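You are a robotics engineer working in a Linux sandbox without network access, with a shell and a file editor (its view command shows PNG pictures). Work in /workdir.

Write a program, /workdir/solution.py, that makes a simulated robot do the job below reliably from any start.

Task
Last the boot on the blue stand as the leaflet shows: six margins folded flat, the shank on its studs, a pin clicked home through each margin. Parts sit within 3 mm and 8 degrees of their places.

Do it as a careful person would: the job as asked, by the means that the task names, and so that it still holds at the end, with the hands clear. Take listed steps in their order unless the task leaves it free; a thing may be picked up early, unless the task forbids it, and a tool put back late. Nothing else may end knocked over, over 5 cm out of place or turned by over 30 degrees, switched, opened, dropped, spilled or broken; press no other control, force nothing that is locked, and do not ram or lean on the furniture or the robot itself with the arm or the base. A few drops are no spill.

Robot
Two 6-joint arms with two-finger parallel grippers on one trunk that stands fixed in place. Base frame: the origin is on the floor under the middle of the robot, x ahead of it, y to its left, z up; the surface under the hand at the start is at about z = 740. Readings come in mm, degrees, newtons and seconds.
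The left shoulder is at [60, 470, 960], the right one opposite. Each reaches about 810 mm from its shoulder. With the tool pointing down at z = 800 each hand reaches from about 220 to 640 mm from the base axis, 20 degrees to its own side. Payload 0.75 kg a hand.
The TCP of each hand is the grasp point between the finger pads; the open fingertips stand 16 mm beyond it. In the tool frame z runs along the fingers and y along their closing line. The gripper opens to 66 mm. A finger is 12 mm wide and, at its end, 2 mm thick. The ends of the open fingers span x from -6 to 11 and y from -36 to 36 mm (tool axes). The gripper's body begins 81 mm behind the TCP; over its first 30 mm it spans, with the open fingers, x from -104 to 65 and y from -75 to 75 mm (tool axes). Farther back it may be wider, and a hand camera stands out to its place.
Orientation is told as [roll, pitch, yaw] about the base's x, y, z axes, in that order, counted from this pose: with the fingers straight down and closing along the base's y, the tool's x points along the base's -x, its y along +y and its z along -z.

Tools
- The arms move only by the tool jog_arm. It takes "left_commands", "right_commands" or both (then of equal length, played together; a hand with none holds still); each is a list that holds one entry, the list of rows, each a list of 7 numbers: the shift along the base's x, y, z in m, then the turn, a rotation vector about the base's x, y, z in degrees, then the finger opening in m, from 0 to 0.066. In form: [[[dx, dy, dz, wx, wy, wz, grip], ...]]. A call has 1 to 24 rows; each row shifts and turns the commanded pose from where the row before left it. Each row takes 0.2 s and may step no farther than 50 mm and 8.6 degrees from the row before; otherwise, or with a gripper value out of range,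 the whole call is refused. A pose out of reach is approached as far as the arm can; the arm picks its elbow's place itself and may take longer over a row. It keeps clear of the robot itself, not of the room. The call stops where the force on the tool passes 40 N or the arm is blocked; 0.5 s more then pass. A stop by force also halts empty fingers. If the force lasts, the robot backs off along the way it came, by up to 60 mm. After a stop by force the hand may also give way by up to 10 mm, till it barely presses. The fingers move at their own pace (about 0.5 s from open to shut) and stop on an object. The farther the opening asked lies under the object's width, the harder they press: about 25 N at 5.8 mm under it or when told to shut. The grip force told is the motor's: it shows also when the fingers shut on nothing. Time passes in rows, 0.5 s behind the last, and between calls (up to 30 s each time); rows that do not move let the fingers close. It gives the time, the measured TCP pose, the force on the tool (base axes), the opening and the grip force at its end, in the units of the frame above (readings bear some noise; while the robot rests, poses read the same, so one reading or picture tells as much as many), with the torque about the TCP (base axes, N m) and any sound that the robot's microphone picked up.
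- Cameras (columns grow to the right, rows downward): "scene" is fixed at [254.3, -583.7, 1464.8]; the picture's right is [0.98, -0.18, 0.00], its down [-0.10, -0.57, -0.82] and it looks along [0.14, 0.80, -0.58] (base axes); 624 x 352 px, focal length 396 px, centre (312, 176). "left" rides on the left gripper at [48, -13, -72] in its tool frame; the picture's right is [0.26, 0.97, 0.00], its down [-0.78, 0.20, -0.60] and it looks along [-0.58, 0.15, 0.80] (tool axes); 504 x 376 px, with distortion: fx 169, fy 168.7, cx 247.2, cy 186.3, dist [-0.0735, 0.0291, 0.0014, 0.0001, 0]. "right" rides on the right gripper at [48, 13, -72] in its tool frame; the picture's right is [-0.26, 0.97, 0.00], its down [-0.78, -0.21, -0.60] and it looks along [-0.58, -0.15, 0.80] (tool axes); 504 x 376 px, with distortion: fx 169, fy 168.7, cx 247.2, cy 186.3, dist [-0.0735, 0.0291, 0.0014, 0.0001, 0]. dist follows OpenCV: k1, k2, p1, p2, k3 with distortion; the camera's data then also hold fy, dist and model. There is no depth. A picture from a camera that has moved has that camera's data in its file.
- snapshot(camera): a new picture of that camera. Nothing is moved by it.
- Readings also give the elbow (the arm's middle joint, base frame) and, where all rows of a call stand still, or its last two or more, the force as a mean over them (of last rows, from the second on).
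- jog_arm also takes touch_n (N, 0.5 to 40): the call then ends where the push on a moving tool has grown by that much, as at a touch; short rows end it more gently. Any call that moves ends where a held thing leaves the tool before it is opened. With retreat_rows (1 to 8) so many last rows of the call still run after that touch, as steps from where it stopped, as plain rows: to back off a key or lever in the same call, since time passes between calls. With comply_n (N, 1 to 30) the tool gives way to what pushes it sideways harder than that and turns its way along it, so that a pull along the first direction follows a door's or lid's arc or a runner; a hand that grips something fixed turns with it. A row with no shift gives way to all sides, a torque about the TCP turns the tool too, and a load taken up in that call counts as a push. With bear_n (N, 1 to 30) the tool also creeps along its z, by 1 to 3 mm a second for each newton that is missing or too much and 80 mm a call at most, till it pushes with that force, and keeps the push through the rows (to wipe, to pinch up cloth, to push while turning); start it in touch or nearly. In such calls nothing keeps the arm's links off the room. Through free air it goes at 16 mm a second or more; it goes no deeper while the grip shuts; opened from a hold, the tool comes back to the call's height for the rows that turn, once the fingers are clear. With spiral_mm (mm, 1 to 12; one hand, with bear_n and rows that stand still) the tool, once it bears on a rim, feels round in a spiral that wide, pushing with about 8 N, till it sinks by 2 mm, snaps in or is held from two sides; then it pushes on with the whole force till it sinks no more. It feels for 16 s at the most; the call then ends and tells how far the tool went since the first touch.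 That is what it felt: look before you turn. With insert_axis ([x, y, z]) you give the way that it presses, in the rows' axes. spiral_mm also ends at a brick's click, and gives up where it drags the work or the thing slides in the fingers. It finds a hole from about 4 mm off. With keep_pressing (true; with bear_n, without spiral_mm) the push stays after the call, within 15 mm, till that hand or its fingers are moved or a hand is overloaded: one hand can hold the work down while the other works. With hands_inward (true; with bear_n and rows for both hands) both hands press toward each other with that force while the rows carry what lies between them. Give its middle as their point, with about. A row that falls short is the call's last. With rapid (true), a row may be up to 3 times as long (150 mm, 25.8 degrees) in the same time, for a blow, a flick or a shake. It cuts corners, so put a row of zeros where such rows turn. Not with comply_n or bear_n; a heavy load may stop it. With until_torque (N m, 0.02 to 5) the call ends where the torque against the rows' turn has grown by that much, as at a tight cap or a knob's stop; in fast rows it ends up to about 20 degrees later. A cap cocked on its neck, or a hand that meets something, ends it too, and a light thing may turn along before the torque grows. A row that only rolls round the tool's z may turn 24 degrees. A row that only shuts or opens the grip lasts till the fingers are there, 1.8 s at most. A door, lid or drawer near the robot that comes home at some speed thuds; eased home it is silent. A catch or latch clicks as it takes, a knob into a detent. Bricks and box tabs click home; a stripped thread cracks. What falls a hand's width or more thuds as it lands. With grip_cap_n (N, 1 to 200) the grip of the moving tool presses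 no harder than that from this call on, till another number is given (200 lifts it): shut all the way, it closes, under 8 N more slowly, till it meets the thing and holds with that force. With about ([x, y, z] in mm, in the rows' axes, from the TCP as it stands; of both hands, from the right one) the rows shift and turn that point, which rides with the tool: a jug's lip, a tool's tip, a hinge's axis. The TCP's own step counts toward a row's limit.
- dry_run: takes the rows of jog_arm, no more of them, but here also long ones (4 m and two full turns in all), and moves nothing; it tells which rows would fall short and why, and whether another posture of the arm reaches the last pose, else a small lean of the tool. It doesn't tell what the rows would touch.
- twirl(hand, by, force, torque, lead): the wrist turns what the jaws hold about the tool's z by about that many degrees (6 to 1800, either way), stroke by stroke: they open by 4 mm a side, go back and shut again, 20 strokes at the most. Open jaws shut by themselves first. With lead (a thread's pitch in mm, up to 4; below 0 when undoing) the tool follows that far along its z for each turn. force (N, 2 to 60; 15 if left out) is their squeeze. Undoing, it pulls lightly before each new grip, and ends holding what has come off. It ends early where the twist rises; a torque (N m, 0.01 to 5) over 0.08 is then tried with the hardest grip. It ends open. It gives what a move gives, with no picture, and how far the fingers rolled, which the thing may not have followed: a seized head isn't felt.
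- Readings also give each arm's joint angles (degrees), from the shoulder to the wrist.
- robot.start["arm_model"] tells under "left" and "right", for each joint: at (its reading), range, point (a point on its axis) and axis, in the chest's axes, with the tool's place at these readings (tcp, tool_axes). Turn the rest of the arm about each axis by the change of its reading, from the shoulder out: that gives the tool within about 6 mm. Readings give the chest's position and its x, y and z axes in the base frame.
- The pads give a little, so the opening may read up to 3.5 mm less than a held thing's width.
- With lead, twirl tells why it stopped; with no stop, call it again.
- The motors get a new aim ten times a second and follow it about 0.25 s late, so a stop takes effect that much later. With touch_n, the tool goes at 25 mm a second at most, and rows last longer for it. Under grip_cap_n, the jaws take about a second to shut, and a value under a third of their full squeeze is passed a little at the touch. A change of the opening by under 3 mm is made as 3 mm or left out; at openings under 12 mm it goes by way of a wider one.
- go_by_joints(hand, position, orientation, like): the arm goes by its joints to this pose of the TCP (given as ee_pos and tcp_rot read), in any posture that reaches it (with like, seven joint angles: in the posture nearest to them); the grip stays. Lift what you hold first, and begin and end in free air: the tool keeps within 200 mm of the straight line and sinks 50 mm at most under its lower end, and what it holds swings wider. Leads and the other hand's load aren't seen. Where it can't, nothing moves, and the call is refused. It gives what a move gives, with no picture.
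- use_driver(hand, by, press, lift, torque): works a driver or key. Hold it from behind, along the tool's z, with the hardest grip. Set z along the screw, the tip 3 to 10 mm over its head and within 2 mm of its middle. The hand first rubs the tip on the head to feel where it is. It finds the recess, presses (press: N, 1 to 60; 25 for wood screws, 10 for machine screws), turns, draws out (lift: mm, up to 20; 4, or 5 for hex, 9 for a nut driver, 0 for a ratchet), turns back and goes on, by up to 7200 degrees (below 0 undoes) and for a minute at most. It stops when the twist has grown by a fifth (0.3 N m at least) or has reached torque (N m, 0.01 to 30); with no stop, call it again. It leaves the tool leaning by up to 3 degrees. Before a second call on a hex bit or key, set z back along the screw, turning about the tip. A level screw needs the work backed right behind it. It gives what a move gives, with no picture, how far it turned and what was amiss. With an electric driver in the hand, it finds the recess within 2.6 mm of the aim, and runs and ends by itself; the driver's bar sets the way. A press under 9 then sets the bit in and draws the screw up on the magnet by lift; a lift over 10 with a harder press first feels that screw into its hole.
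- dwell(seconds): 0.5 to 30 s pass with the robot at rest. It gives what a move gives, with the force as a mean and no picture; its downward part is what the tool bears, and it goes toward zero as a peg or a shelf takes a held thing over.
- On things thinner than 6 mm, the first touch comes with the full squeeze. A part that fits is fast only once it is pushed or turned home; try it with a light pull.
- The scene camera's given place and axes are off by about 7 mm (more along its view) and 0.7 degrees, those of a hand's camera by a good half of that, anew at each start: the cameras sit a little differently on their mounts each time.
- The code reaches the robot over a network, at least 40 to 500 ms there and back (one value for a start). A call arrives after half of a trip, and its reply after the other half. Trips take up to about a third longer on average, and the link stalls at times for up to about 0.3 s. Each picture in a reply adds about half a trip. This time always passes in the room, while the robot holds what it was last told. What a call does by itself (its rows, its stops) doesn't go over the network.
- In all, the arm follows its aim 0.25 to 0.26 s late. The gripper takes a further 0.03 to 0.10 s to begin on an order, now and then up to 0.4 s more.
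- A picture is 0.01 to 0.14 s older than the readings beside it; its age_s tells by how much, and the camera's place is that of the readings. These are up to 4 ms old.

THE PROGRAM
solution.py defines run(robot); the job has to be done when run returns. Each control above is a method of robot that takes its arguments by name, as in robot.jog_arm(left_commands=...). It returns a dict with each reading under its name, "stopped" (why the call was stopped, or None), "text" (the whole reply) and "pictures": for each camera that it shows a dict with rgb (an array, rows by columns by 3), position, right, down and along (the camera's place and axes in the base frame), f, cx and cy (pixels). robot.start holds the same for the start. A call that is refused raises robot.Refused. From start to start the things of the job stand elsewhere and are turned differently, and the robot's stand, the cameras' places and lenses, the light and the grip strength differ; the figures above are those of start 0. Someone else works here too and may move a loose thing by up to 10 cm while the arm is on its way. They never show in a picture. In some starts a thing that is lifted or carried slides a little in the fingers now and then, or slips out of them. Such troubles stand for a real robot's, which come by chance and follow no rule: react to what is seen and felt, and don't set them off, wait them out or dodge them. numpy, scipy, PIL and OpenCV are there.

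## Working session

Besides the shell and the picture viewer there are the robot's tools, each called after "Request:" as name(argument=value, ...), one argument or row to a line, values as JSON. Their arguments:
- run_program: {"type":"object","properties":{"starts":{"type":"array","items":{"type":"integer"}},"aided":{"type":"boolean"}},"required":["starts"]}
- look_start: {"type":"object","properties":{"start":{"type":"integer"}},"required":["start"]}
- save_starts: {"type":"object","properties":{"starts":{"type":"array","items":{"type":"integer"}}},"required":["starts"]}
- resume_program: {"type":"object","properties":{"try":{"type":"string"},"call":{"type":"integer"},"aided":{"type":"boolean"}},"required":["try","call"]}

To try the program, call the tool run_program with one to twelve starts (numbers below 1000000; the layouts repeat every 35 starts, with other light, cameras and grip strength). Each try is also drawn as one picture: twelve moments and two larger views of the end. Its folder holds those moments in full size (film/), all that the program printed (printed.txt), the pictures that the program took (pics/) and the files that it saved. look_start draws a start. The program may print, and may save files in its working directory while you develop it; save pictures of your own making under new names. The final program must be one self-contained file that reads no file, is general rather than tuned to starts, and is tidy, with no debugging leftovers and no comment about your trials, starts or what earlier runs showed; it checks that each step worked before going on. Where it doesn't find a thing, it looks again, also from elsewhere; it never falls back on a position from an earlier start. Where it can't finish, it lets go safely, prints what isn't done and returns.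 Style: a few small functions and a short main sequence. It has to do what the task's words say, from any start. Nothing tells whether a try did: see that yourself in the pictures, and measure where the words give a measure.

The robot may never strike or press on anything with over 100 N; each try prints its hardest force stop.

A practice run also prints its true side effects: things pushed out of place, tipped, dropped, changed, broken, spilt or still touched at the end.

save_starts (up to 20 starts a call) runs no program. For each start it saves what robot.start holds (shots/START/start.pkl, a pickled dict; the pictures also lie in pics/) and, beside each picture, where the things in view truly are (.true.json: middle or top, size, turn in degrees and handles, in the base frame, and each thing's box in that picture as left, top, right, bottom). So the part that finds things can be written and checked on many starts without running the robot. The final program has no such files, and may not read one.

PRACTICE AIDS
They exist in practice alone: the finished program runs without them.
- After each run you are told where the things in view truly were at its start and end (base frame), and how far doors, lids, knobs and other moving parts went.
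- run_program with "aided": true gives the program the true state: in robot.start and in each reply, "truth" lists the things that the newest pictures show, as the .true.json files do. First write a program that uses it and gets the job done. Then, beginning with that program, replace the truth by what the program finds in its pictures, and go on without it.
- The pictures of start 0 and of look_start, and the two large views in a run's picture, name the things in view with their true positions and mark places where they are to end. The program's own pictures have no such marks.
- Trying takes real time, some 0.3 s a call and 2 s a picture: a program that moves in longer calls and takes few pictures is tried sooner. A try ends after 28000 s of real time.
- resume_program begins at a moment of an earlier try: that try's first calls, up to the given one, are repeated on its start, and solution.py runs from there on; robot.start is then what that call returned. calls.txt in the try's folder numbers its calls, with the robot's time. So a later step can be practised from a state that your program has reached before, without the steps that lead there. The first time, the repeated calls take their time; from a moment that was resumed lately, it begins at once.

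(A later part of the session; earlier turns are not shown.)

View /workdir/v/a.png

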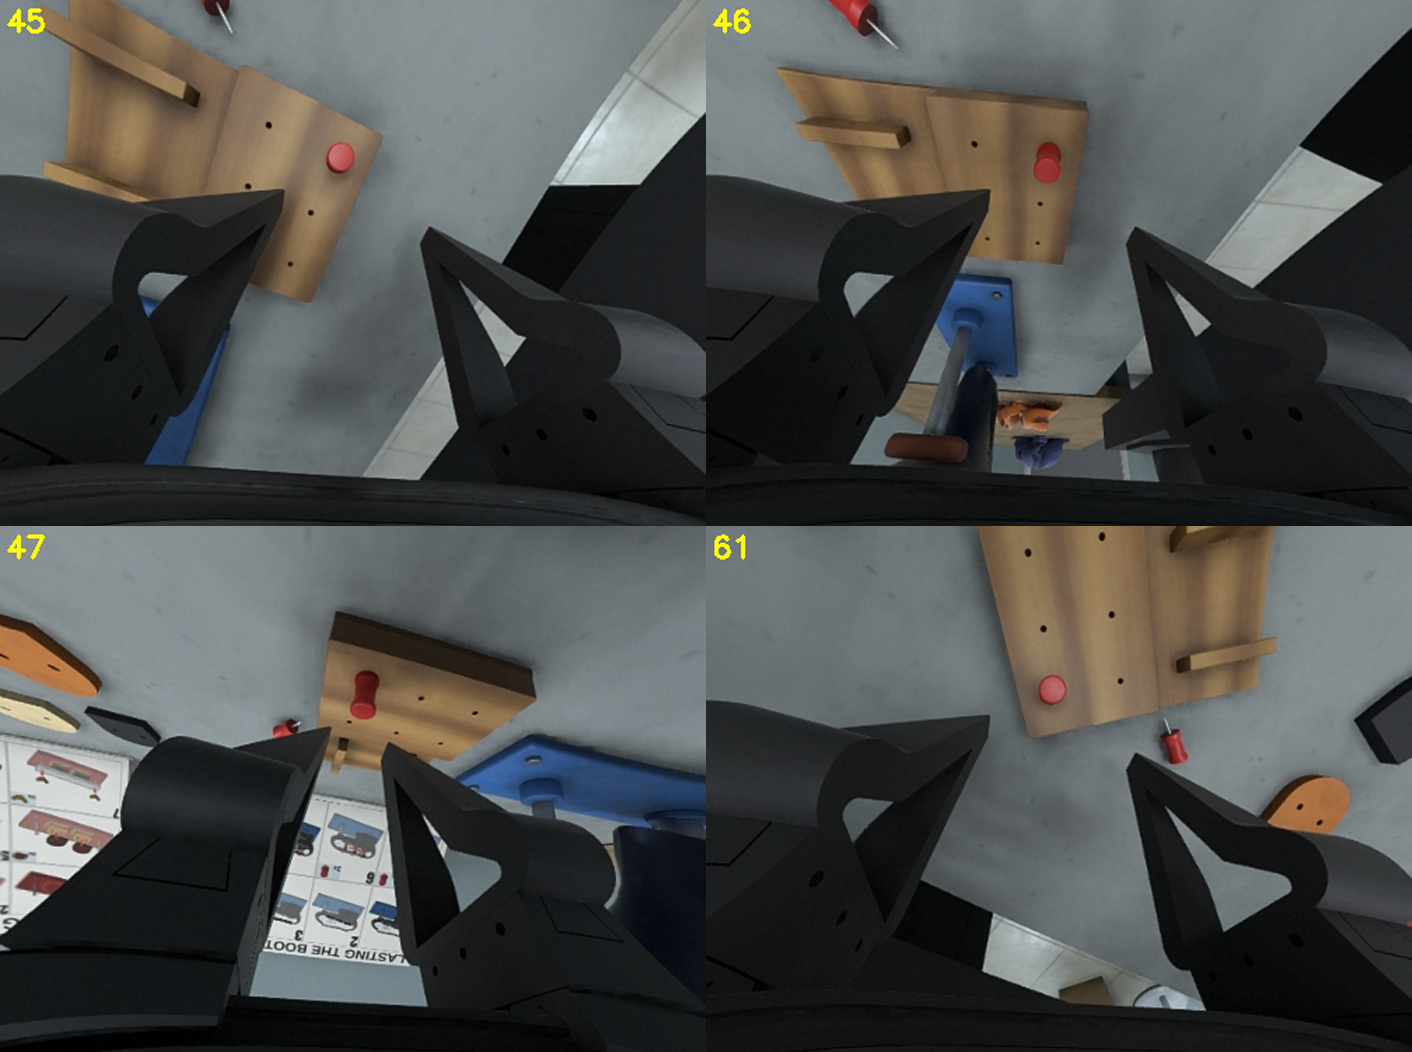

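```bash
cd /workdir && grep '^\[' runs/022_start63/printed.txt | grep -v 'heard: snap\|best_shank' | cut -c1-190 | sed -n 14,90p
```

```text
[148 250s] take right h75 t30 w12.0 held [ 3.5  0.  14.6] a-30 TRUE [493.0, -20.0, 762.0] y-90.0 t0
[152 257s]   touch right [743.0, 743.0]
[155 262s] lay_down right h80 t30 [318.8 129.9 742. ] y-100 e0
[162 279s] locate_shank v33 [319.2 132.4 742. ] y-99 e0 TRUE [314.0, 132.0, 742.0] y-99.0 t0
[166 293s] spot_shank v34 by [0. 0. 0.]
[176 303s]   touch left [740.5, 740.5]
[179 306s] take left h81 t20 w11.8 held [ 3.5  0.  15.6] a-20 TRUE [314.0, 132.0, 742.0] y-99.0 t0
[182 318s] spot_shank v35 by [ 1. -0. -0.]
[190 326s]   touch left [918.7, 918.7]
[190 326s] shank_sinks True 0.7 at [-0.6  1.1]
[200 342s]   touch left [922.4, 922.3]
[203 345s] press_on 10:1.3
[209 355s] studs_show v36 False
[209 355s] studs_show v37 True
[214 371s]   TROUBLE in locate_pin a pin is not plain to see
[247 429s] survey v53 shank [497.1 -20.  762. ] y-87 e0 pins [[651.0, 185.0, 747.0], [464.0, 18.0, 754.0], [591.0, -52.0, 746.0], [556.0, 70.0, 746.0], [308.0, 31.0, 747.0], [318.0, -131.0, 
[253 444s] locate_pin v55 [308.3  30.5 746.5] y5 e0 shaft [0.34, 0.19, 0.0, 0.02] TRUE [309.0, 31.0, 746.0] y5.0 t90
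[255 448s] spot_pin v56 by [0.2 0.  0. ] 
[261 454s]   touch left [740.3, 740.3]
[264 458s] take left h5 t15 w10.4 held [ 3.3 -0.  11.1] a165 TRUE [309.0, 31.0, 746.0] y5.0 t90
[268 466s]   touch left [741.6, 741.6]
[271 470s] lay_down left h60 t15 [351.  131.1 746. ] y60 e0
[277 488s] locate_pin v58 [352.2 130.  747. ] y59 e0 shaft [0.13, 0.23, 0.01, 0.05] TRUE [350.0, 134.0, 746.0] y-30.0 t90
[280 497s] spot_pin v59 by [-0.2 -0.   0. ] 
[287 504s]   touch left [740.8, 740.9]
[290 508s] take left h-121 t-35 w10.6 held [ 2.7  0.  11.5] a35 TRUE [350.0, 134.0, 746.0] y-30.0 t90
[293 515s] spot_pin v60 by [ 0.3  0.  -0. ] at [498.4 172.5 953.8] TRUE [493.0, 171.0, 954.0] y81.0 t1
[307 530s] pin_sinks True h-89 t57 from [-0.3  0. ] to [-0.6  0.2] 6:7.1 9:4.9 12:4.0 15:3.5 18:0.9 21:-1.0 21:-1.0
[317 555s] locate_pin v62 [ 317.5 -131.3  746.7] y-97 e0 shaft [0.0, 0.0, 0.15, 0.11] TRUE [312.0, -137.0, 746.0] y-7.0 t90
[320 563s] spot_pin v63 by [-0.5 -0.   0. ] 
[333 575s]   touch left [740.6]
[336 579s] take left h95 t-35 w10.6 held [ 3.4 -0.  12.1] a35 TRUE [312.0, -137.0, 746.0] y-7.0 t90
[340 591s] spot_pin v64 by [ 2.5 -0.3  0. ] at [491.2 223.8 954.2] TRUE [485.0, 222.0, 955.0] y-129.0 t1
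[352 604s] pin_sinks True h-90 t55 from [0.6 0.8] to [-0.4  1.2] 6:5.4 9:4.6 12:3.4 15:2.9 18:-0.8 18:-0.8
[361 626s] locate_pin v66 [463.6  17.1 756.4] y-118 e12 shaft [0.01, 0.02, 0.21, 0.01] TRUE [456.0, 11.0, 752.0] y154.0 t90
[361 626s] cheapest cost 30.9 (no hand gets a grip on the pin)
[364 637s] spot_pin v67 by [-1.2  1.8  0.3] 
[373 648s] take NOT HELD right h17 t45
[380 672s]   TROUBLE in locate_pin a pin is not plain to see
[402 710s] cheapest cost 16.5 (the left camera gets no view)
[414 730s] survey v82 shank [497.1 -20.  762. ] y-87 e0 pins [[592.0, -52.0, 746.0], [450.0, 63.0, 746.0], [557.0, 71.0, 746.0], [650.0, 185.0, 747.0]]
[421 754s] locate_pin v84 [450.3  63.  745. ] y-141 e0 shaft [0.04, 0.0, 0.28, 0.15] TRUE [440.0, 59.0, 746.0] y131.0 t90
[421 754s] cheapest cost 12.4 (no hand gets a grip on the pin)
[426 768s] spot_pin v85 by [0. 0. 0.] 
[433 774s]   touch right [745.7]
[435 777s] take NOT HELD right h-116 t-35
[443 803s] locate_pin v87 [450.   63.  745.8] y-141 e0 shaft [0.06, 0.0, 0.24, 0.12] TRUE [440.0, 59.0, 746.0] y131.0 t90
[443 803s] cheapest cost 16.1 (no hand gets a grip on the pin)
[448 816s] spot_pin v88 by [ 0.3 -0.   0. ] 
[456 823s] TEXT ['stopped in row 3 (right hand): the force on the tool passed its limit at 40 N (the readings are from after the stop); the commanded pose is now the measured one']
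[456 823s]   touch right [746.7]
[458 826s] take NOT HELD right h64 t35
[466 851s] locate_pin v90 [450.   62.8 745.6] y-140 e0 shaft [0.01, 0.0, 0.27, 0.12] TRUE [440.0, 59.0, 746.0] y131.0 t90
[466 851s] cheapest cost 18.3 (no hand gets a grip on the pin)
[471 864s] spot_pin v91 by [-0.3  0.   0. ] 
[476 870s] TEXT ['stopped in row 4 (right hand): the force on the tool passed its limit at 40 N (the readings are from after the stop); the commanded pose is now the measured one']
[477 871s]   touch right [746.3]
[479 874s] take NOT HELD right h-115 t-35
[487 900s] locate_pin v93 [450.1  63.1 745.2] y-140 e0 shaft [0.03, 0.0, 0.26, 0.14] TRUE [440.0, 59.0, 746.0] y131.0 t90
[487 900s] cheapest cost 20.0 (no hand gets a grip on the pin)
[492 912s] spot_pin v94 by [-0.   0.3  0. ] 
[498 919s]   touch right [740.3, 740.2]
[501 923s] take right h85 t45 w10.6 held [ 2.5  0.  14.1] a-46 TRUE [440.0, 59.0, 746.0] y131.0 t90
[505 929s]   touch right [744.1, 744.3]
[508 934s] lay_down right h100 t46 [351.5  94.7 746. ] y-80 e0
[516 959s] locate_pin v96 [350.2  92.5 746.2] y-79 e0 shaft [0.0, 0.0, 0.15, 0.21] TRUE [346.0, 86.0, 746.0] y11.0 t90
[519 965s] spot_pin v97 by [ 0.  -0.2  0. ] 
[528 974s]   touch left [741.0, 741.0]
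[531 978s] take left h101 t-35 w10.4 held [ 3.2  0.  12.2] a35 TRUE [346.0, 86.0, 746.0] y11.0 t90
[534 989s] spot_pin v98 by [ 0.3 -0.5 -0. ] at [490.3 276.6 954.4] TRUE [484.0, 275.0, 955.0] y-92.0 t1
[546 1002s] pin_sinks True h-90 t55 from [-0.2  0.5] to [-0.1  0.9] 6:7.1 9:4.9 12:4.0 15:3.5 18:3.3 21:-0.9 21:-0.9
[556 1027s] locate_pin v100 [556.8  70.7 746. ] y-34 e0 shaft [0.0, 0.0, 0.3, 0.48] TRUE [555.0, 67.0, 746.0] y-35.0 t90
[556 1027s] cheapest cost 37.0 (no hand gets a grip on the pin)
[559 1035s] spot_pin v101 by [-0.3 -0.3  0. ] 
[565 1041s] TEXT ['right hand out of reach, approached as far as the arm can: row 2 (row 2: joint 2 at its end (1 is at the shoulder); short by 9.0 mm and 1.0 degrees)']
[566 1042s] TEXT ['right hand out of reach, approached as far as the arm can: row 2 (row 2: joint 2 at its end (1 is at the shoulder); short by 7.0 mm and 1.0 degrees)']
[566 1042s]   touch right [741.0, 741.2]
```

```bash
cd /workdir && cat src/p4_cal.py; cat dev/lay.py; cat dev/dry.py; cat dev/ed.py
```

```text
# ---------------------------------------------------------------- calibration

def pair_up(seen, mean, cov):
    """The likeliest pairs of seen and expected points, whose errors hang together by `cov`, and their log odds."""
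    marks = np.arange(len(mean))

    def odds(mean, cov):
        own = cov.reshape(len(mean), 2, -1, 2)[marks, :, marks]
        miss = seen[:, None] - mean
        return -np.einsum('smi,mij,smj->sm', miss, np.linalg.inv(own), miss) / 2 - np.log(150 * np.sqrt(np.linalg.det(own)))

    def grown(i, j, mean, cov):
        total, pairs, gains = 0, [], odds(mean, cov)
        while not pairs or gains[i, j] > -2:
            total, pairs, own = total + gains[i, j], pairs + [(i, j)], slice(2 * j, 2 * j + 2)
            pull = cov[:, own] @ np.linalg.inv(cov[own, own])
            mean, cov = mean + (pull @ (seen[i] - mean[j])).reshape(-1, 2), cov - 0.9999 * pull @ cov[own]
            gains = odds(mean, cov)
            gains[[i for i, _ in pairs]] = gains[:, [j for _, j in pairs]] = -np.inf
            i, j = np.unravel_index(gains.argmax(), gains.shape)
        return total, pairs
    return max((grown(i, j, mean, cov) for i, j in np.argwhere(odds(mean, cov) > -8)), default=(0, []))


class Calibration:
    """Fits the arms' errors, the boot's pose and the pins' places to all that the cameras saw of them."""
    SPREAD = [2.5, 1.5, 1.5, 2.5, 2.5, 2.5, 5, 5, 6, 0.5, 0.5, 0.5, 4, 4, 3]

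    def __init__(self, room):
        self.room, self.sightings = room, []
        self.guess = self.x = np.r_[np.zeros(30), room.boot.at[:2], bearing(room.boot.axes[:, 0])]
        self.spread = np.r_[self.SPREAD, self.SPREAD, 20, 20, 5]
        self.cov = np.diag(self.spread ** 2)

    def add_pins(self, pins):
        for x, y, _ in pins:
            self.guess, self.x = np.r_[self.guess, x, y, TABLE + 6.2], np.r_[self.x, x, y, TABLE + 6.2]
            self.spread = np.r_[self.spread, 8, 8, 1]
            self.cov = linalg.block_diag(self.cov, np.diag([9, 9, 9]))

    def expected(self, x, view, ids):
        """Where marks lie from a camera, and how vague their directions are. The insole's dots count first, then the pins."""
        marks = np.vstack([Pose(np.r_[x[30:32], SOLE], rz(x[32]))(DOTS), x[33:].reshape(-1, 3)])
        local = view.camera(x[:15] if view.arm is self.room.left else x[15:30]).inverse()(marks[ids])
        return unit(local), 0.0012 + np.where(ids < 7, 0.05, 0.3) / norm(local)

    def misses(self, x):
        out = []
        for view, rays, ids in self.sightings:
            expected, vague = self.expected(x, view, ids)
            out += list(((expected - rays) / vague[:, None]).ravel())
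        return np.r_[(x - self.guess) / self.spread, out / (1 + np.square(out) / 4) ** 0.25]

    def sight(self, view, rays, ids, least):
        """Find these marks among a picture's rays and fit anew, if the log odds reach `least`. Gives how many were found."""
        expected, vague = self.expected(self.x, view, ids)
        slopes = optimize.approx_fprime(self.x, lambda x: self.expected(x, view, ids)[0][:, :2].ravel(), 1e-3)
        cov = 2 * slopes @ self.cov @ slopes.T + np.diag(np.repeat(vague + 0.003, 2) ** 2)
        odds, pairs = pair_up(unit(rays)[:, :2], expected[:, :2] + 9 * (expected[:, 2:] < 0), cov)
        if odds < least:
            return 0
        self.sightings.append((view, unit(rays)[[i for i, _ in pairs]], ids[[j for _, j in pairs]]))
        fit = optimize.least_squares(self.misses, self.x, x_scale=self.spread, max_nfev=14, ftol=1e-3)
        room, self.x, self.cov = self.room, fit.x, np.linalg.inv(fit.jac.T @ fit.jac)
        room.left.error, room.right.error = fit.x[:30].reshape(2, 15)
        room.boot, room.pins = Pose(np.r_[fit.x[30:32], SOLE], rz(fit.x[32])), list(fit.x[33:].reshape(-1, 3))
        return len(pairs)

    def sight_dots(self, view):
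        return self.sight(view, dark_dots(view), np.arange(len(DOTS)), 8)

    def sight_pins(self, view):
        rays = [blob.ray for blob in red_blobs(view) if pin_sized(blob, view.on_level(blob.ray[None], TABLE + 8)[0])]
        return self.sight(view, np.reshape(rays, (-1, 3)), len(DOTS) + np.arange(len(self.x) // 3 - 11), 2)


def find_boot(room):
    """Set the boot's rough pose from a picture of its white insole in the dark upper."""
    cells = level_grid(ORIGIN, (60, 150), 3.)
    for at, heading in (([420, 220, 1100], 0), ([400, 80, 1080], -25), ([470, 330, 1090], -10)):
        travel(room.left, room, Pose(np.array(at, float), attitude(heading, 15)))
        grid = level_grid(np.array([470, at[1] - 30, SOLE]), (190, 360), 3.)
        grey, best = room.left.snap().colours(grid).mean(2), (0,)
        for yaw in range(-24, 25, 6):
            x, y, _ = np.moveaxis(cells @ rz(yaw), 2, 0)
            oval = (np.abs(x) / (29 - 0.05 * y)) ** 3 + (np.abs(y + 8) / 107) ** 3
            pattern = np.where(oval < 1, 1., np.where(oval < 3, -1., -0.2)).astype(np.float32)
            _, score, _, (column, row) = cv2.minMaxLoc(cv2.matchTemplate(grey, pattern, cv2.TM_CCOEFF_NORMED))
            best = max(best, (score, yaw, row, column))
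        if best[0] > 0.5:
            room.boot = Pose(grid[best[2], best[3]] - cells[0, 0], rz(best[1]))
            return
    raise Trouble('the boot is not to be seen')


def calibrate_on_boot(room):
    """Find the boot and calibrate the left arm on its insole. Begins anew if the first pictures disagree."""
    holds = [(-50, 10), (0, 0), (-100, 20), (-140, -10), (-70, 40), (-20, -20), (50, -10), (40, 30), (10, 40),
             (-30, 30), (-90, 0), (20, 15), (-40, -10), (-110, 30)]
    for first in range(3):
        room.left.error, room.boot, good = np.zeros(15), None, 0
        find_boot(room)
        calibration = Calibration(room)
        for count, hold in enumerate(holds[first:] + holds[:first]):
            far, margin = (165, 35) if good < 4 else (140, 12)
            good += calibration.sight_dots(look(room.left, room, room.boot([0, -10, 0]), far, held_like(*hold), margin)) > 0
            if good == 10 or count - good > 3:
                break
        if good > 7:
            return calibration
    raise Trouble('the holes in the insole are not to be seen')


def calibrate(room):
    """Calibrate the left arm on the boot, then both arms on the pins. Gives wide pictures of the table."""
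    calibration = calibrate_on_boot(room)
    views = list(overviews(room.left, room))
    calibration.add_pins(loose_pins(room, views))
    if len(calibration.x) < 42:
        raise Trouble('too few pins are to be seen')
    for view in views:
        calibration.sight_pins(view)
    count = 0
    for view in overviews(room.right, room):
        count += calibration.sight_pins(view)
        views.append(view)
    near = sorted(room.pins, key=lambda pin: norm(pin - [330, -200, TABLE]))[:2]
    for pin, hold in zip(near * 3, ((90, 20), (130, -10), (40, 40), (20, -20), (-30, 25), (-50, -10))):
        count += calibration.sight_pins(look(room.right, room, pin, 130 if count > 8 else 200, held_like(*hold), 25))
    if count < 12:
        raise Trouble('the right camera finds too few pins to calibrate on')
    return views


import json,glob,numpy as np
def layout(s):
    T=[]
    for f in sorted(glob.glob('/workdir/shots/%d/pics/*.true.json'%s)):
        for t in json.load(open(f))['things']:
            if not any(u['name']==t['name'] and u['centre']==t['centre'] for u in T): T.append(t)
    g=lambda n:[t for t in T if t['name']==n]
    m=g('near waist margin'); B=np.array(m[0]['pivot'])+[31.7,-27,-2] if m else np.array(g('far waist margin')[0]['pivot'])+[-32.3,-27,-2]
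    return dict(B=B,pins=g('red lasting pin'),shank=g('steel shank'),block=g('pin block'),leaf=g('lasting leaflet'),T=T)
if __name__=='__main__':
    for s in range(35):
        l=layout(s); f=lambda ts:' '.join('(%d,%d,%d|%d%s)'%(*t['centre'],t['yaw'],'' if t['tilt'] in(0,90) else ' t%d'%t['tilt']) for t in ts)
        print(s,l['B'][:2].round(),'S',f(l['shank']),'L',[ (np.array(t['centre'])-l['B'])[:2].round().tolist()+[t['yaw']] for t in l['leaf']],'P',f(l['pins']).replace(',746',''))
    print(l['leaf'])
    print(sorted({t['name'] for s in range(35) for t in layout(s)['T']}))
# dry run of the planning with a perfect fake robot
from off import *
from lay import layout
import time,json
class Rb: pass
def ghost(n):
    r=Rb(); r.start=pickle.load(open('/workdir/shots/%d/start.pkl'%n,'rb')); room=Room(r); l=layout(n)
    room.boot=Pose(l['B'].astype(float),np.eye(3)); room.folded=True
    if l['shank']: s=l['shank'][0]; room.shank=room.block=Pose(np.array(s['centre'],float),rz(s['yaw']))
    P=[Pose(np.array(t['centre'],float),rz(t['yaw'])@ry(90-t['tilt']))*Pose(np.array([-6.,0,0]),np.eye(3)) for t in l['pins']]
    room.pins=[p.at for p in P]
    return room,P
def att(t): return 'h%.0f t%.0f' % (bearing(np.cross(t.axes[:, 1], UP)), np.arcsin(np.clip(-t.axes[2, 0], -1, 1)) / RAD)
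if __name__=='__main__':
  for n in map(int,sys.argv[1:]):
    room,P=ghost(n); out=[]; t=time.time()
    for kind,p in [(SHANK,room.shank)]*(room.shank is not None)+[(PIN,p) for p in P]:
        try:
            c,arm,tool,ready=cheapest(grip_options(room,kind,p),'none'); s='%s%s %s %.0f'%(arm.side[0],'!' if ready else '',att(tool),c)
            if not ready and len(out)<2:
                arm.kind,arm.held=kind,in_hand(tool,p); c,t2=cheapest(laying_options(arm,room),'nolay'); s+=' lay %s %s %.0f'%((t2*arm.held).at[:2].round(),att(t2),c); arm.held=None
        except Trouble as e: s='%s %s'%(e,p.at.round())
        out.append(s)
    print(n,' | '.join(out),'%.0fs'%(time.time()-t))
def sub(f,a,b):
    f='/workdir/src/'+f; s=open(f).read(); assert s.count(a)==1,(f,a,s.count(a)); open(f,'w').write(s.replace(a,b))
def func(f,name,new):
    "replace a top-level function"
    import re
    f='/workdir/src/'+f; s=open(f).read(); m=re.search(r'^def %s\(.*?(?=\n\n\n|\Z)'%name,s,re.S|re.M); assert m,name
    open(f,'w').write(s[:m.start()]+new.strip('\n')+s[m.end():]+('\n\n\n' if m.end()==len(s) else ''))
```

```bash
cd /workdir && for r in runs/01[6-9]* runs/02*; do echo "== $r $(grep -c 'passed its limit' $r/printed.txt)"; [ $r != runs/022_start64 ] && grep '^\[' $r/printed.txt | grep -B1 -A1 'passed its limit' | cut -c1-130 | head -30; done
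```

```text
== runs/016_start35 0
== runs/017_start38 0
== runs/017_start45 14
[18 34s] TEXT ['stopped in row 4 (left hand): the force on the tool passed its limit at 40 N (the readings are from after the stop
[19 36s] TEXT ['stopped in row 4 (left hand): the force on the tool passed its limit at 40 N (the readings are from after the stop
[20 37s] TEXT ['stopped in row 3 (left hand): the force on the tool passed its limit at 40 N (the readings are from after the stop
[70 137s] calibrate [ -5.28  -3.1   -4.39   1.61   7.6   -0.04  30.36 -13.48  41.16  -4.09   6.58   2.28  -0.49  14.97 -11.96] [  
--
[133 244s] fold_side v32 [96.0, 105.8, 94.3, 78.7, 77.9, 76.6]
[139 257s] TEXT ['stopped in row 1 (left hand): the force on the tool passed its limit at 40 N (the readings are from after the st
[143 264s] TEXT ['stopped in row 10 (left hand): the force on the tool passed its limit at 40 N (the readings are from after the s
[145 268s]   touch left [954.8]
[148 272s] fold 3 NOT LOW
[153 281s] TEXT ['stopped in row 9 (left hand): the force on the tool passed its limit at 40 N (the readings are from after the st
[155 285s]   touch left [952.2]
[158 288s] fold 4 NOT LOW
[163 298s] TEXT ['stopped in row 9 (left hand): the force on the tool passed its limit at 40 N (the readings are from after the st
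[164 299s]   touch left [949.8]
[167 303s] fold 5 NOT LOW
[178 325s] TEXT ['stopped in row 7 (left hand): the force on the tool passed its limit at 45 N (the readings are from after the st
[183 335s]   touch left [956.0, 956.1]
[186 339s] fold 3 NOT LOW
[193 348s] TEXT ['stopped in row 8 (left hand): the force on the tool passed its limit at 52 N (the readings are from after the st
[197 356s]   touch left [951.6]
[200 360s] fold 4 NOT LOW
[205 368s] TEXT ['stopped in row 9 (left hand): the force on the tool passed its limit at 40 N (the readings are from after the st
[207 372s]   touch left [949.7]
[210 376s] fold 5 NOT LOW
[220 391s] TEXT ['stopped in row 1 (left hand): the force on the tool passed its limit at 40 N (the readings are from after the st
[222 396s] TEXT ['stopped in row 9 (left hand): the force on the tool passed its limit at 40 N (the readings are from after the st
[224 400s]   touch left [954.7]
[227 404s] fold 3 NOT LOW
[231 412s] TEXT ['stopped in row 9 (left hand): the force on the tool passed its limit at 40 N (the readings are from after the st
== runs/017_start56 2
[242 419s]   touch left [942.3, 938.6, 938.6]
[246 424s] TEXT ['stopped in row 3 (left hand): the force on the tool passed its limit at 40 N (the readings are from after the st
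[248 426s] press_on -4.0
--
[429 783s] TEXT ["left hand out of reach, approached as far as the arm can: row 2 (row 2: the arm would meet the robot's body; sho
[430 786s] TEXT ['stopped in row 11 (left hand): the force on the tool passed its limit at 54 N (the readings are from after the s
[431 791s] TEXT ["left hand out of reach, approached as far as the arm can: row 21 (row 21: the arm would meet the robot's body; s
== runs/018_start35 0
== runs/018_start38 0
== runs/018_start45 0
== runs/018_start56 1
[76 151s]   touch left [919.1, 919.0]
[77 152s] TEXT ['stopped in row 3 (left hand): the force on the tool passed its limit at 40 N (the readings are from after the sto
[84 163s]   touch left [918.8]
== runs/019_start19 
== runs/020_start39 0
== runs/020_start52 0
== runs/020_start60 0
== runs/020_start67 0
== runs/021_start36 0
== runs/021_start49 0
== runs/021_start62 0
== runs/021_start87 1
[507 1044s] cheapest cost 14.7 (the right camera gets no view)
[508 1046s] TEXT ['stopped in row 4 (right hand): the force on the tool passed its limit at 40 N (the readings are from after the 
[512 1060s] locate_pin v94 [604.4  19.5 750.6] y-144 e88 shaft [0.24, 0.0, 0.04, 0.0, 0.25, 0.0, 0.19, 0.05, 0.0, 0.01] TRUE [604.
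== runs/022_start42 0
== runs/022_start47 0
== runs/022_start63 2
[448 816s] spot_pin v88 by [ 0.3 -0.   0. ] 
[456 823s] TEXT ['stopped in row 3 (right hand): the force on the tool passed its limit at 40 N (the readings are from after the s
[456 823s]   touch right [746.7]
--
[471 864s] spot_pin v91 by [-0.3  0.   0. ] 
[476 870s] TEXT ['stopped in row 4 (right hand): the force on the tool passed its limit at 40 N (the readings are from after the s
[477 871s]   touch right [746.3]
== runs/022_start64 41grep: runs/019_start19/printed.txt: No such file or directory
grep: runs/019_start19/printed.txt: No such file or directory
```

```bash
cd /workdir/dev && python lay.py | cut -c1-260 | head -36; cat ../src/p3_see.py | sed -n 95,178p
```

```text
0 [463. 274.] S (493,30,762|-90) L [] P (311,7|82) (574,115|-91) (383,-58|104) (324,117|-60) (454,-105|-177) (297,186|150)
1 [463. 274.] S (400,52,762|-68) L [] P (528,-72|35) (402,-85|10) (443,55|11) (560,86|72) (325,104|66)
2 [463. 174.] S (475,-90,762|-87) L [] P (407,48,750|-144 t105) (286,0|-175) (445,-209|-38) (517,-198|174) (539,-56|-90)
3 [463. 174.] S (493,-70,762|-90) L [] P (341,-69|-125) (371,76|164) (288,126|-6) (383,-195|23) (310,-169|146) (481,-193|19)
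4 [463. 224.] S (493,-20,762|-90) L [] P (356,155|66) (409,109,751|-180 t110) (346,8|-81) (589,-49|-121) (291,-65|150) (550,-133|-33)
5 [463. 174.] S (493,-70,762|-90) L [] P (477,14,750|-97 t106) (355,57|-36) (370,107|81) (569,-103|90) (478,-181|-116) (402,-227|95)
6 [463. 174.] S (477,-110,762|-100) L [] P (537,-150|179) (301,117|-9) (568,-149|-91) (562,-59|24)
7 [513. 224.] S (543,-20,762|-90) L [] P (425,85|159) (505,37,750|152 t108) (582,-171|27) (402,-119|-115) (338,94|-78) (466,-105|-136)
8 [463. 174.] S  L [] P (279,-31|91) (318,-103|-103) (374,-154|-37) (577,-124|44) (527,-166|-125)
9 [413. 274.] S (456,33,762|-90) L [] P (312,140|80) (265,-36|165) (420,64,752|162) (525,-29|-36) (270,52|-163) (333,264|89)
10 [463. 174.] S (493,-70,762|-90) L [] P (292,126|-141) (402,-150|13) (392,-212|13) (360,-92|-36) (380,72|-153) (582,-56|104)
11 [463. 174.] S (493,-70,762|-90) L [] P (586,-40|105) (555,-92|-63) (375,70|138) (313,22|9) (306,-105|174) (535,-200|-178)
12 [413. 224.] S (443,-20,762|-90) L [] P (289,163|158) (514,-17|94) (301,-75|-44) (288,69|20) (418,38,747|110 t93) (318,-177|-125)
13 [413. 274.] S (443,30,762|-90) L [] P (265,95|114) (281,214|103) (302,140|-18) (363,-125|73) (487,-93|105) (536,67|6)
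14 [413. 224.] S (455,-21,762|-89) L [] P (485,66|-85) (377,66,750|-67 t106) (254,-23|-87) (531,87|-133) (293,144|48) (311,-116|-155)
15 [463. 224.] S (469,-16,762|-89) L [] P (434,-166|-65) (534,-54|65) (547,-157|55) (537,45|14) (364,161|-122) (547,9|22)
16 [413. 224.] S (478,6,762|-91) L [] P (418,-135|178) (285,-35|-175) (295,2|151) (392,-85|134) (256,185|82) (332,-146|-107)
17 [513. 224.] S (543,-20,762|-90) L [] P (356,180|-88) (583,60|-174) (496,-178|-78) (509,-59,752|171) (492,10,764|173) (467,-123|179)
18 [463. 174.] S (493,-70,762|-90) L [] P (561,-187|-151) (500,-169|62) (300,41|-180) (348,60|-13) (337,-53|63)
19 [513. 224.] S (547,-5,762|-83) L [] P (384,-32|30) (455,-128|-17) (644,73|100) (364,5|-5) (510,22,752|15) (350,205|-112)
20 [463. 174.] S (493,-70,762|-90) L [] P (312,-218|-108) (546,-3|87) (330,-36|-3) (343,11|-79) (471,-198|80) (300,-151|-41)
21 [413. 324.] S (443,80,762|-90) L [] P (466,-50|123) (271,30|-81) (326,216|-178) (265,216|-160) (450,-3|20) (415,-51|-112)
22 [413. 224.] S (443,-20,762|-90) L [] P (328,175|153) (534,-42|-12) (329,-134|121) (273,-54|-108)
23 [513. 224.] S (543,-20,762|-90) L [] P (387,13|1) (522,-109|15) (392,126|16) (344,-113|21) (505,9,752|-174) (411,-110|-161)
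24 [463. 174.] S (493,-70,762|-90) L [] P (579,-30|-88) (376,90|14) (525,-78,751|-30 t112) (555,-149|-50) (421,-202|-106) (328,-112|100)
25 [413. 224.] S (443,-20,762|-90) L [] P (399,37,747|15 t93) (363,-136|-159) (268,-78|-54) (487,-135|120) (298,111|109) (270,195|91)
26 [463. 324.] S (512,93,762|-93) L [] P (286,134|28) (343,233|-5) (347,90|37) (495,-51|-59) (561,-65|-78) (412,3|-34)
27 [463. 174.] S (479,-68,762|-86) L [] P (359,42|-134) (581,-87|163) (495,-179|18) (443,-95,752|1) (383,147|-63) (318,0|138)
28 [463. 224.] S (493,-20,762|-90) L [] P (641,188|139) (579,-53|180) (293,-52|-97) (458,11,752|-27) (309,31|5)
29 [413. 324.] S (443,80,762|-90) L [] P (423,4|140) (281,90|82) (535,-8|118) (340,49,764|38 t1) (291,146|63)
30 [463. 174.] S (493,-70,762|-90) L [] P (543,-98|-132) (447,-198|66) (338,31|-106) (405,49|173) (334,-196|-138) (301,-46|-18)
31 [413. 224.] S (445,-36,762|-92) L [] P (303,-21|-30) (484,63|-125) (330,52|154) (516,-65|114) (516,1|55) (285,101|113)
32 [463. 174.] S (493,-70,762|-90) L [] P (500,-203|-87) (384,76|63) (290,50|-156) (375,129|46) (565,-50|121) (336,-186|16)
33 [463. 174.] S (509,-44,762|-92) L [] P (415,-202|70) (314,11|-17) (323,-156|-141) (485,-174|-39) (566,-137|68)
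34 [413.  24.] S (443,-220,762|-90) L [] P (320,-29|-4) (557,-107|103) (337,-307|-9) (275,-134|-155) (340,-135|63) (551,-248|35)
[]
        box = tuple(slice(s.start - 2, s.stop + 2) for s in box)
        patch = chroma[box] * ndimage.binary_dilation(labels[box] == k)
        cover = patch / np.maximum(cv2.dilate(patch, np.ones((5, 5))), 0.3 * patch.max() + 1)
        mask = cv2.resize(cover, None, fx=6, fy=6, interpolation=cv2.INTER_LINEAR) > 0.5
        contours = cv2.findContours(mask.astype(np.uint8), cv2.RETR_EXTERNAL, cv2.CHAIN_APPROX_SIMPLE)[0]
        if mask.sum() < 36 * 5:
            continue
        hull = cv2.convexHull(max(contours, key=cv2.contourArea))[:, 0]
        outline = view.rays((hull + 0.5) / 6 - 0.5 + [box[1].start, box[0].start])[:, :2]
        m = cv2.moments((outline * 100).astype(np.float32))
        if m['m00'] > 0:
            ray = np.array([m['m10'] / m['m00'] / 100, m['m01'] / m['m00'] / 100, 1])
            found.append(Blob(view, ray, m['m00'] / 1e4 / norm(ray) ** 3, outline))
    return found


def pin_sized(blob, point):
    return 70 < blob.size * norm(point - blob.view.camera().at) ** 2 < 380


def triangulate(views):
    """The places of the pins that two or more of these pictures agree on, the surest first."""
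    blobs = [blob for view in views for blob in red_blobs(view)]
    eyes = np.array([blob.view.camera().at for blob in blobs])
    rays = np.array([unit(blob.view.camera().axes @ blob.ray) for blob in blobs])

    def meeting(ids):
        across = np.eye(3) - rays[ids, :, None] * rays[ids, None]
        return np.linalg.solve(across.sum(0) + 1e-9 * np.eye(3), np.einsum('nij,nj->i', across, eyes[ids]))

    def witnesses(point):
        miss = norm(np.cross(point - eyes, rays)) / (3 + 0.012 * norm(point - eyes))
        return [(k, miss[k]) for k in np.flatnonzero(miss < 1) if pin_sized(blobs[k], point)]
    options = []
    for i, j in combinations(range(len(blobs)), 2):
        if blobs[i].view is not blobs[j].view and rays[i] @ rays[j] < 0.99:
            point = meeting([i, j])
            if -8 < point[2] - TABLE < 40 or 0 < point[2] - SOLE < 25:
                seen = witnesses(point)
                options.append((sum(1.5 - miss for _, miss in seen) - abs(point[2] - TABLE - 6) / 400, [k for k, _ in seen]))
    pins, used = [], set()
    for _, ids in sorted(options, reverse=True):
        if len({blobs[k].view for k in ids}) >= 2 and not used & set(ids):
            used |= set(ids)
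            point = meeting(ids)
            if all(norm(point - other) > 14 for other in pins):
                pins.append(point)
    return pins


def viewpoint(arm, room, target, far, prefer, margin=20.):
    """The cost and the pose of a clear place for the tool that shows the target from about that far."""
    distance, best = room.obstacles(but=target), (np.inf, None)
    for heading, tilt, farther in product(range(-180, 180, 20), range(-30, 61, 10), (1, 1.4, 2)):
        tool = placed(arm.mount.at + far * farther * SIGHT, target, attitude(heading, tilt))
        cost = prefer(tool) + 8 * (farther - 1)
        if cost < best[0]:
            line = np.linspace(target, tool(arm.mount.at), 16)[3:]
            cost += strain(arm, tool, distance, 66, margin) + 3 * np.maximum(0, 1 - distance(line) / 12).sum()
            best = min(best, (cost, tool), key=lambda option: option[0])
    return best


def look(arm, room, target, far, prefer, margin=20.):
    _, tool = cheapest([viewpoint(arm, room, target, far, prefer, margin)], 'the %s camera gets no view' % arm.side)
    arm.opening = 66.
    travel(arm, room, tool)
    return arm.snap()


def held_like(heading, tilt):
    return lambda tool: (norm(rotvec(tool.axes @ attitude(heading, tilt).T)) / 14) ** 2


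def from_above(target, earlier):
    """Prefer steep views that differ from the earlier ones."""
    sights = np.array([unit(target - view.camera().at) for view in earlier]).reshape(-1, 3)

    def prefer(tool):
        sight = tool.axes @ SIGHT
        return 12 * (1 + sight[2]) + 25 * (np.maximum(0, 0.7 - norm(sights - sight)) ** 2).sum()
    return prefer
```

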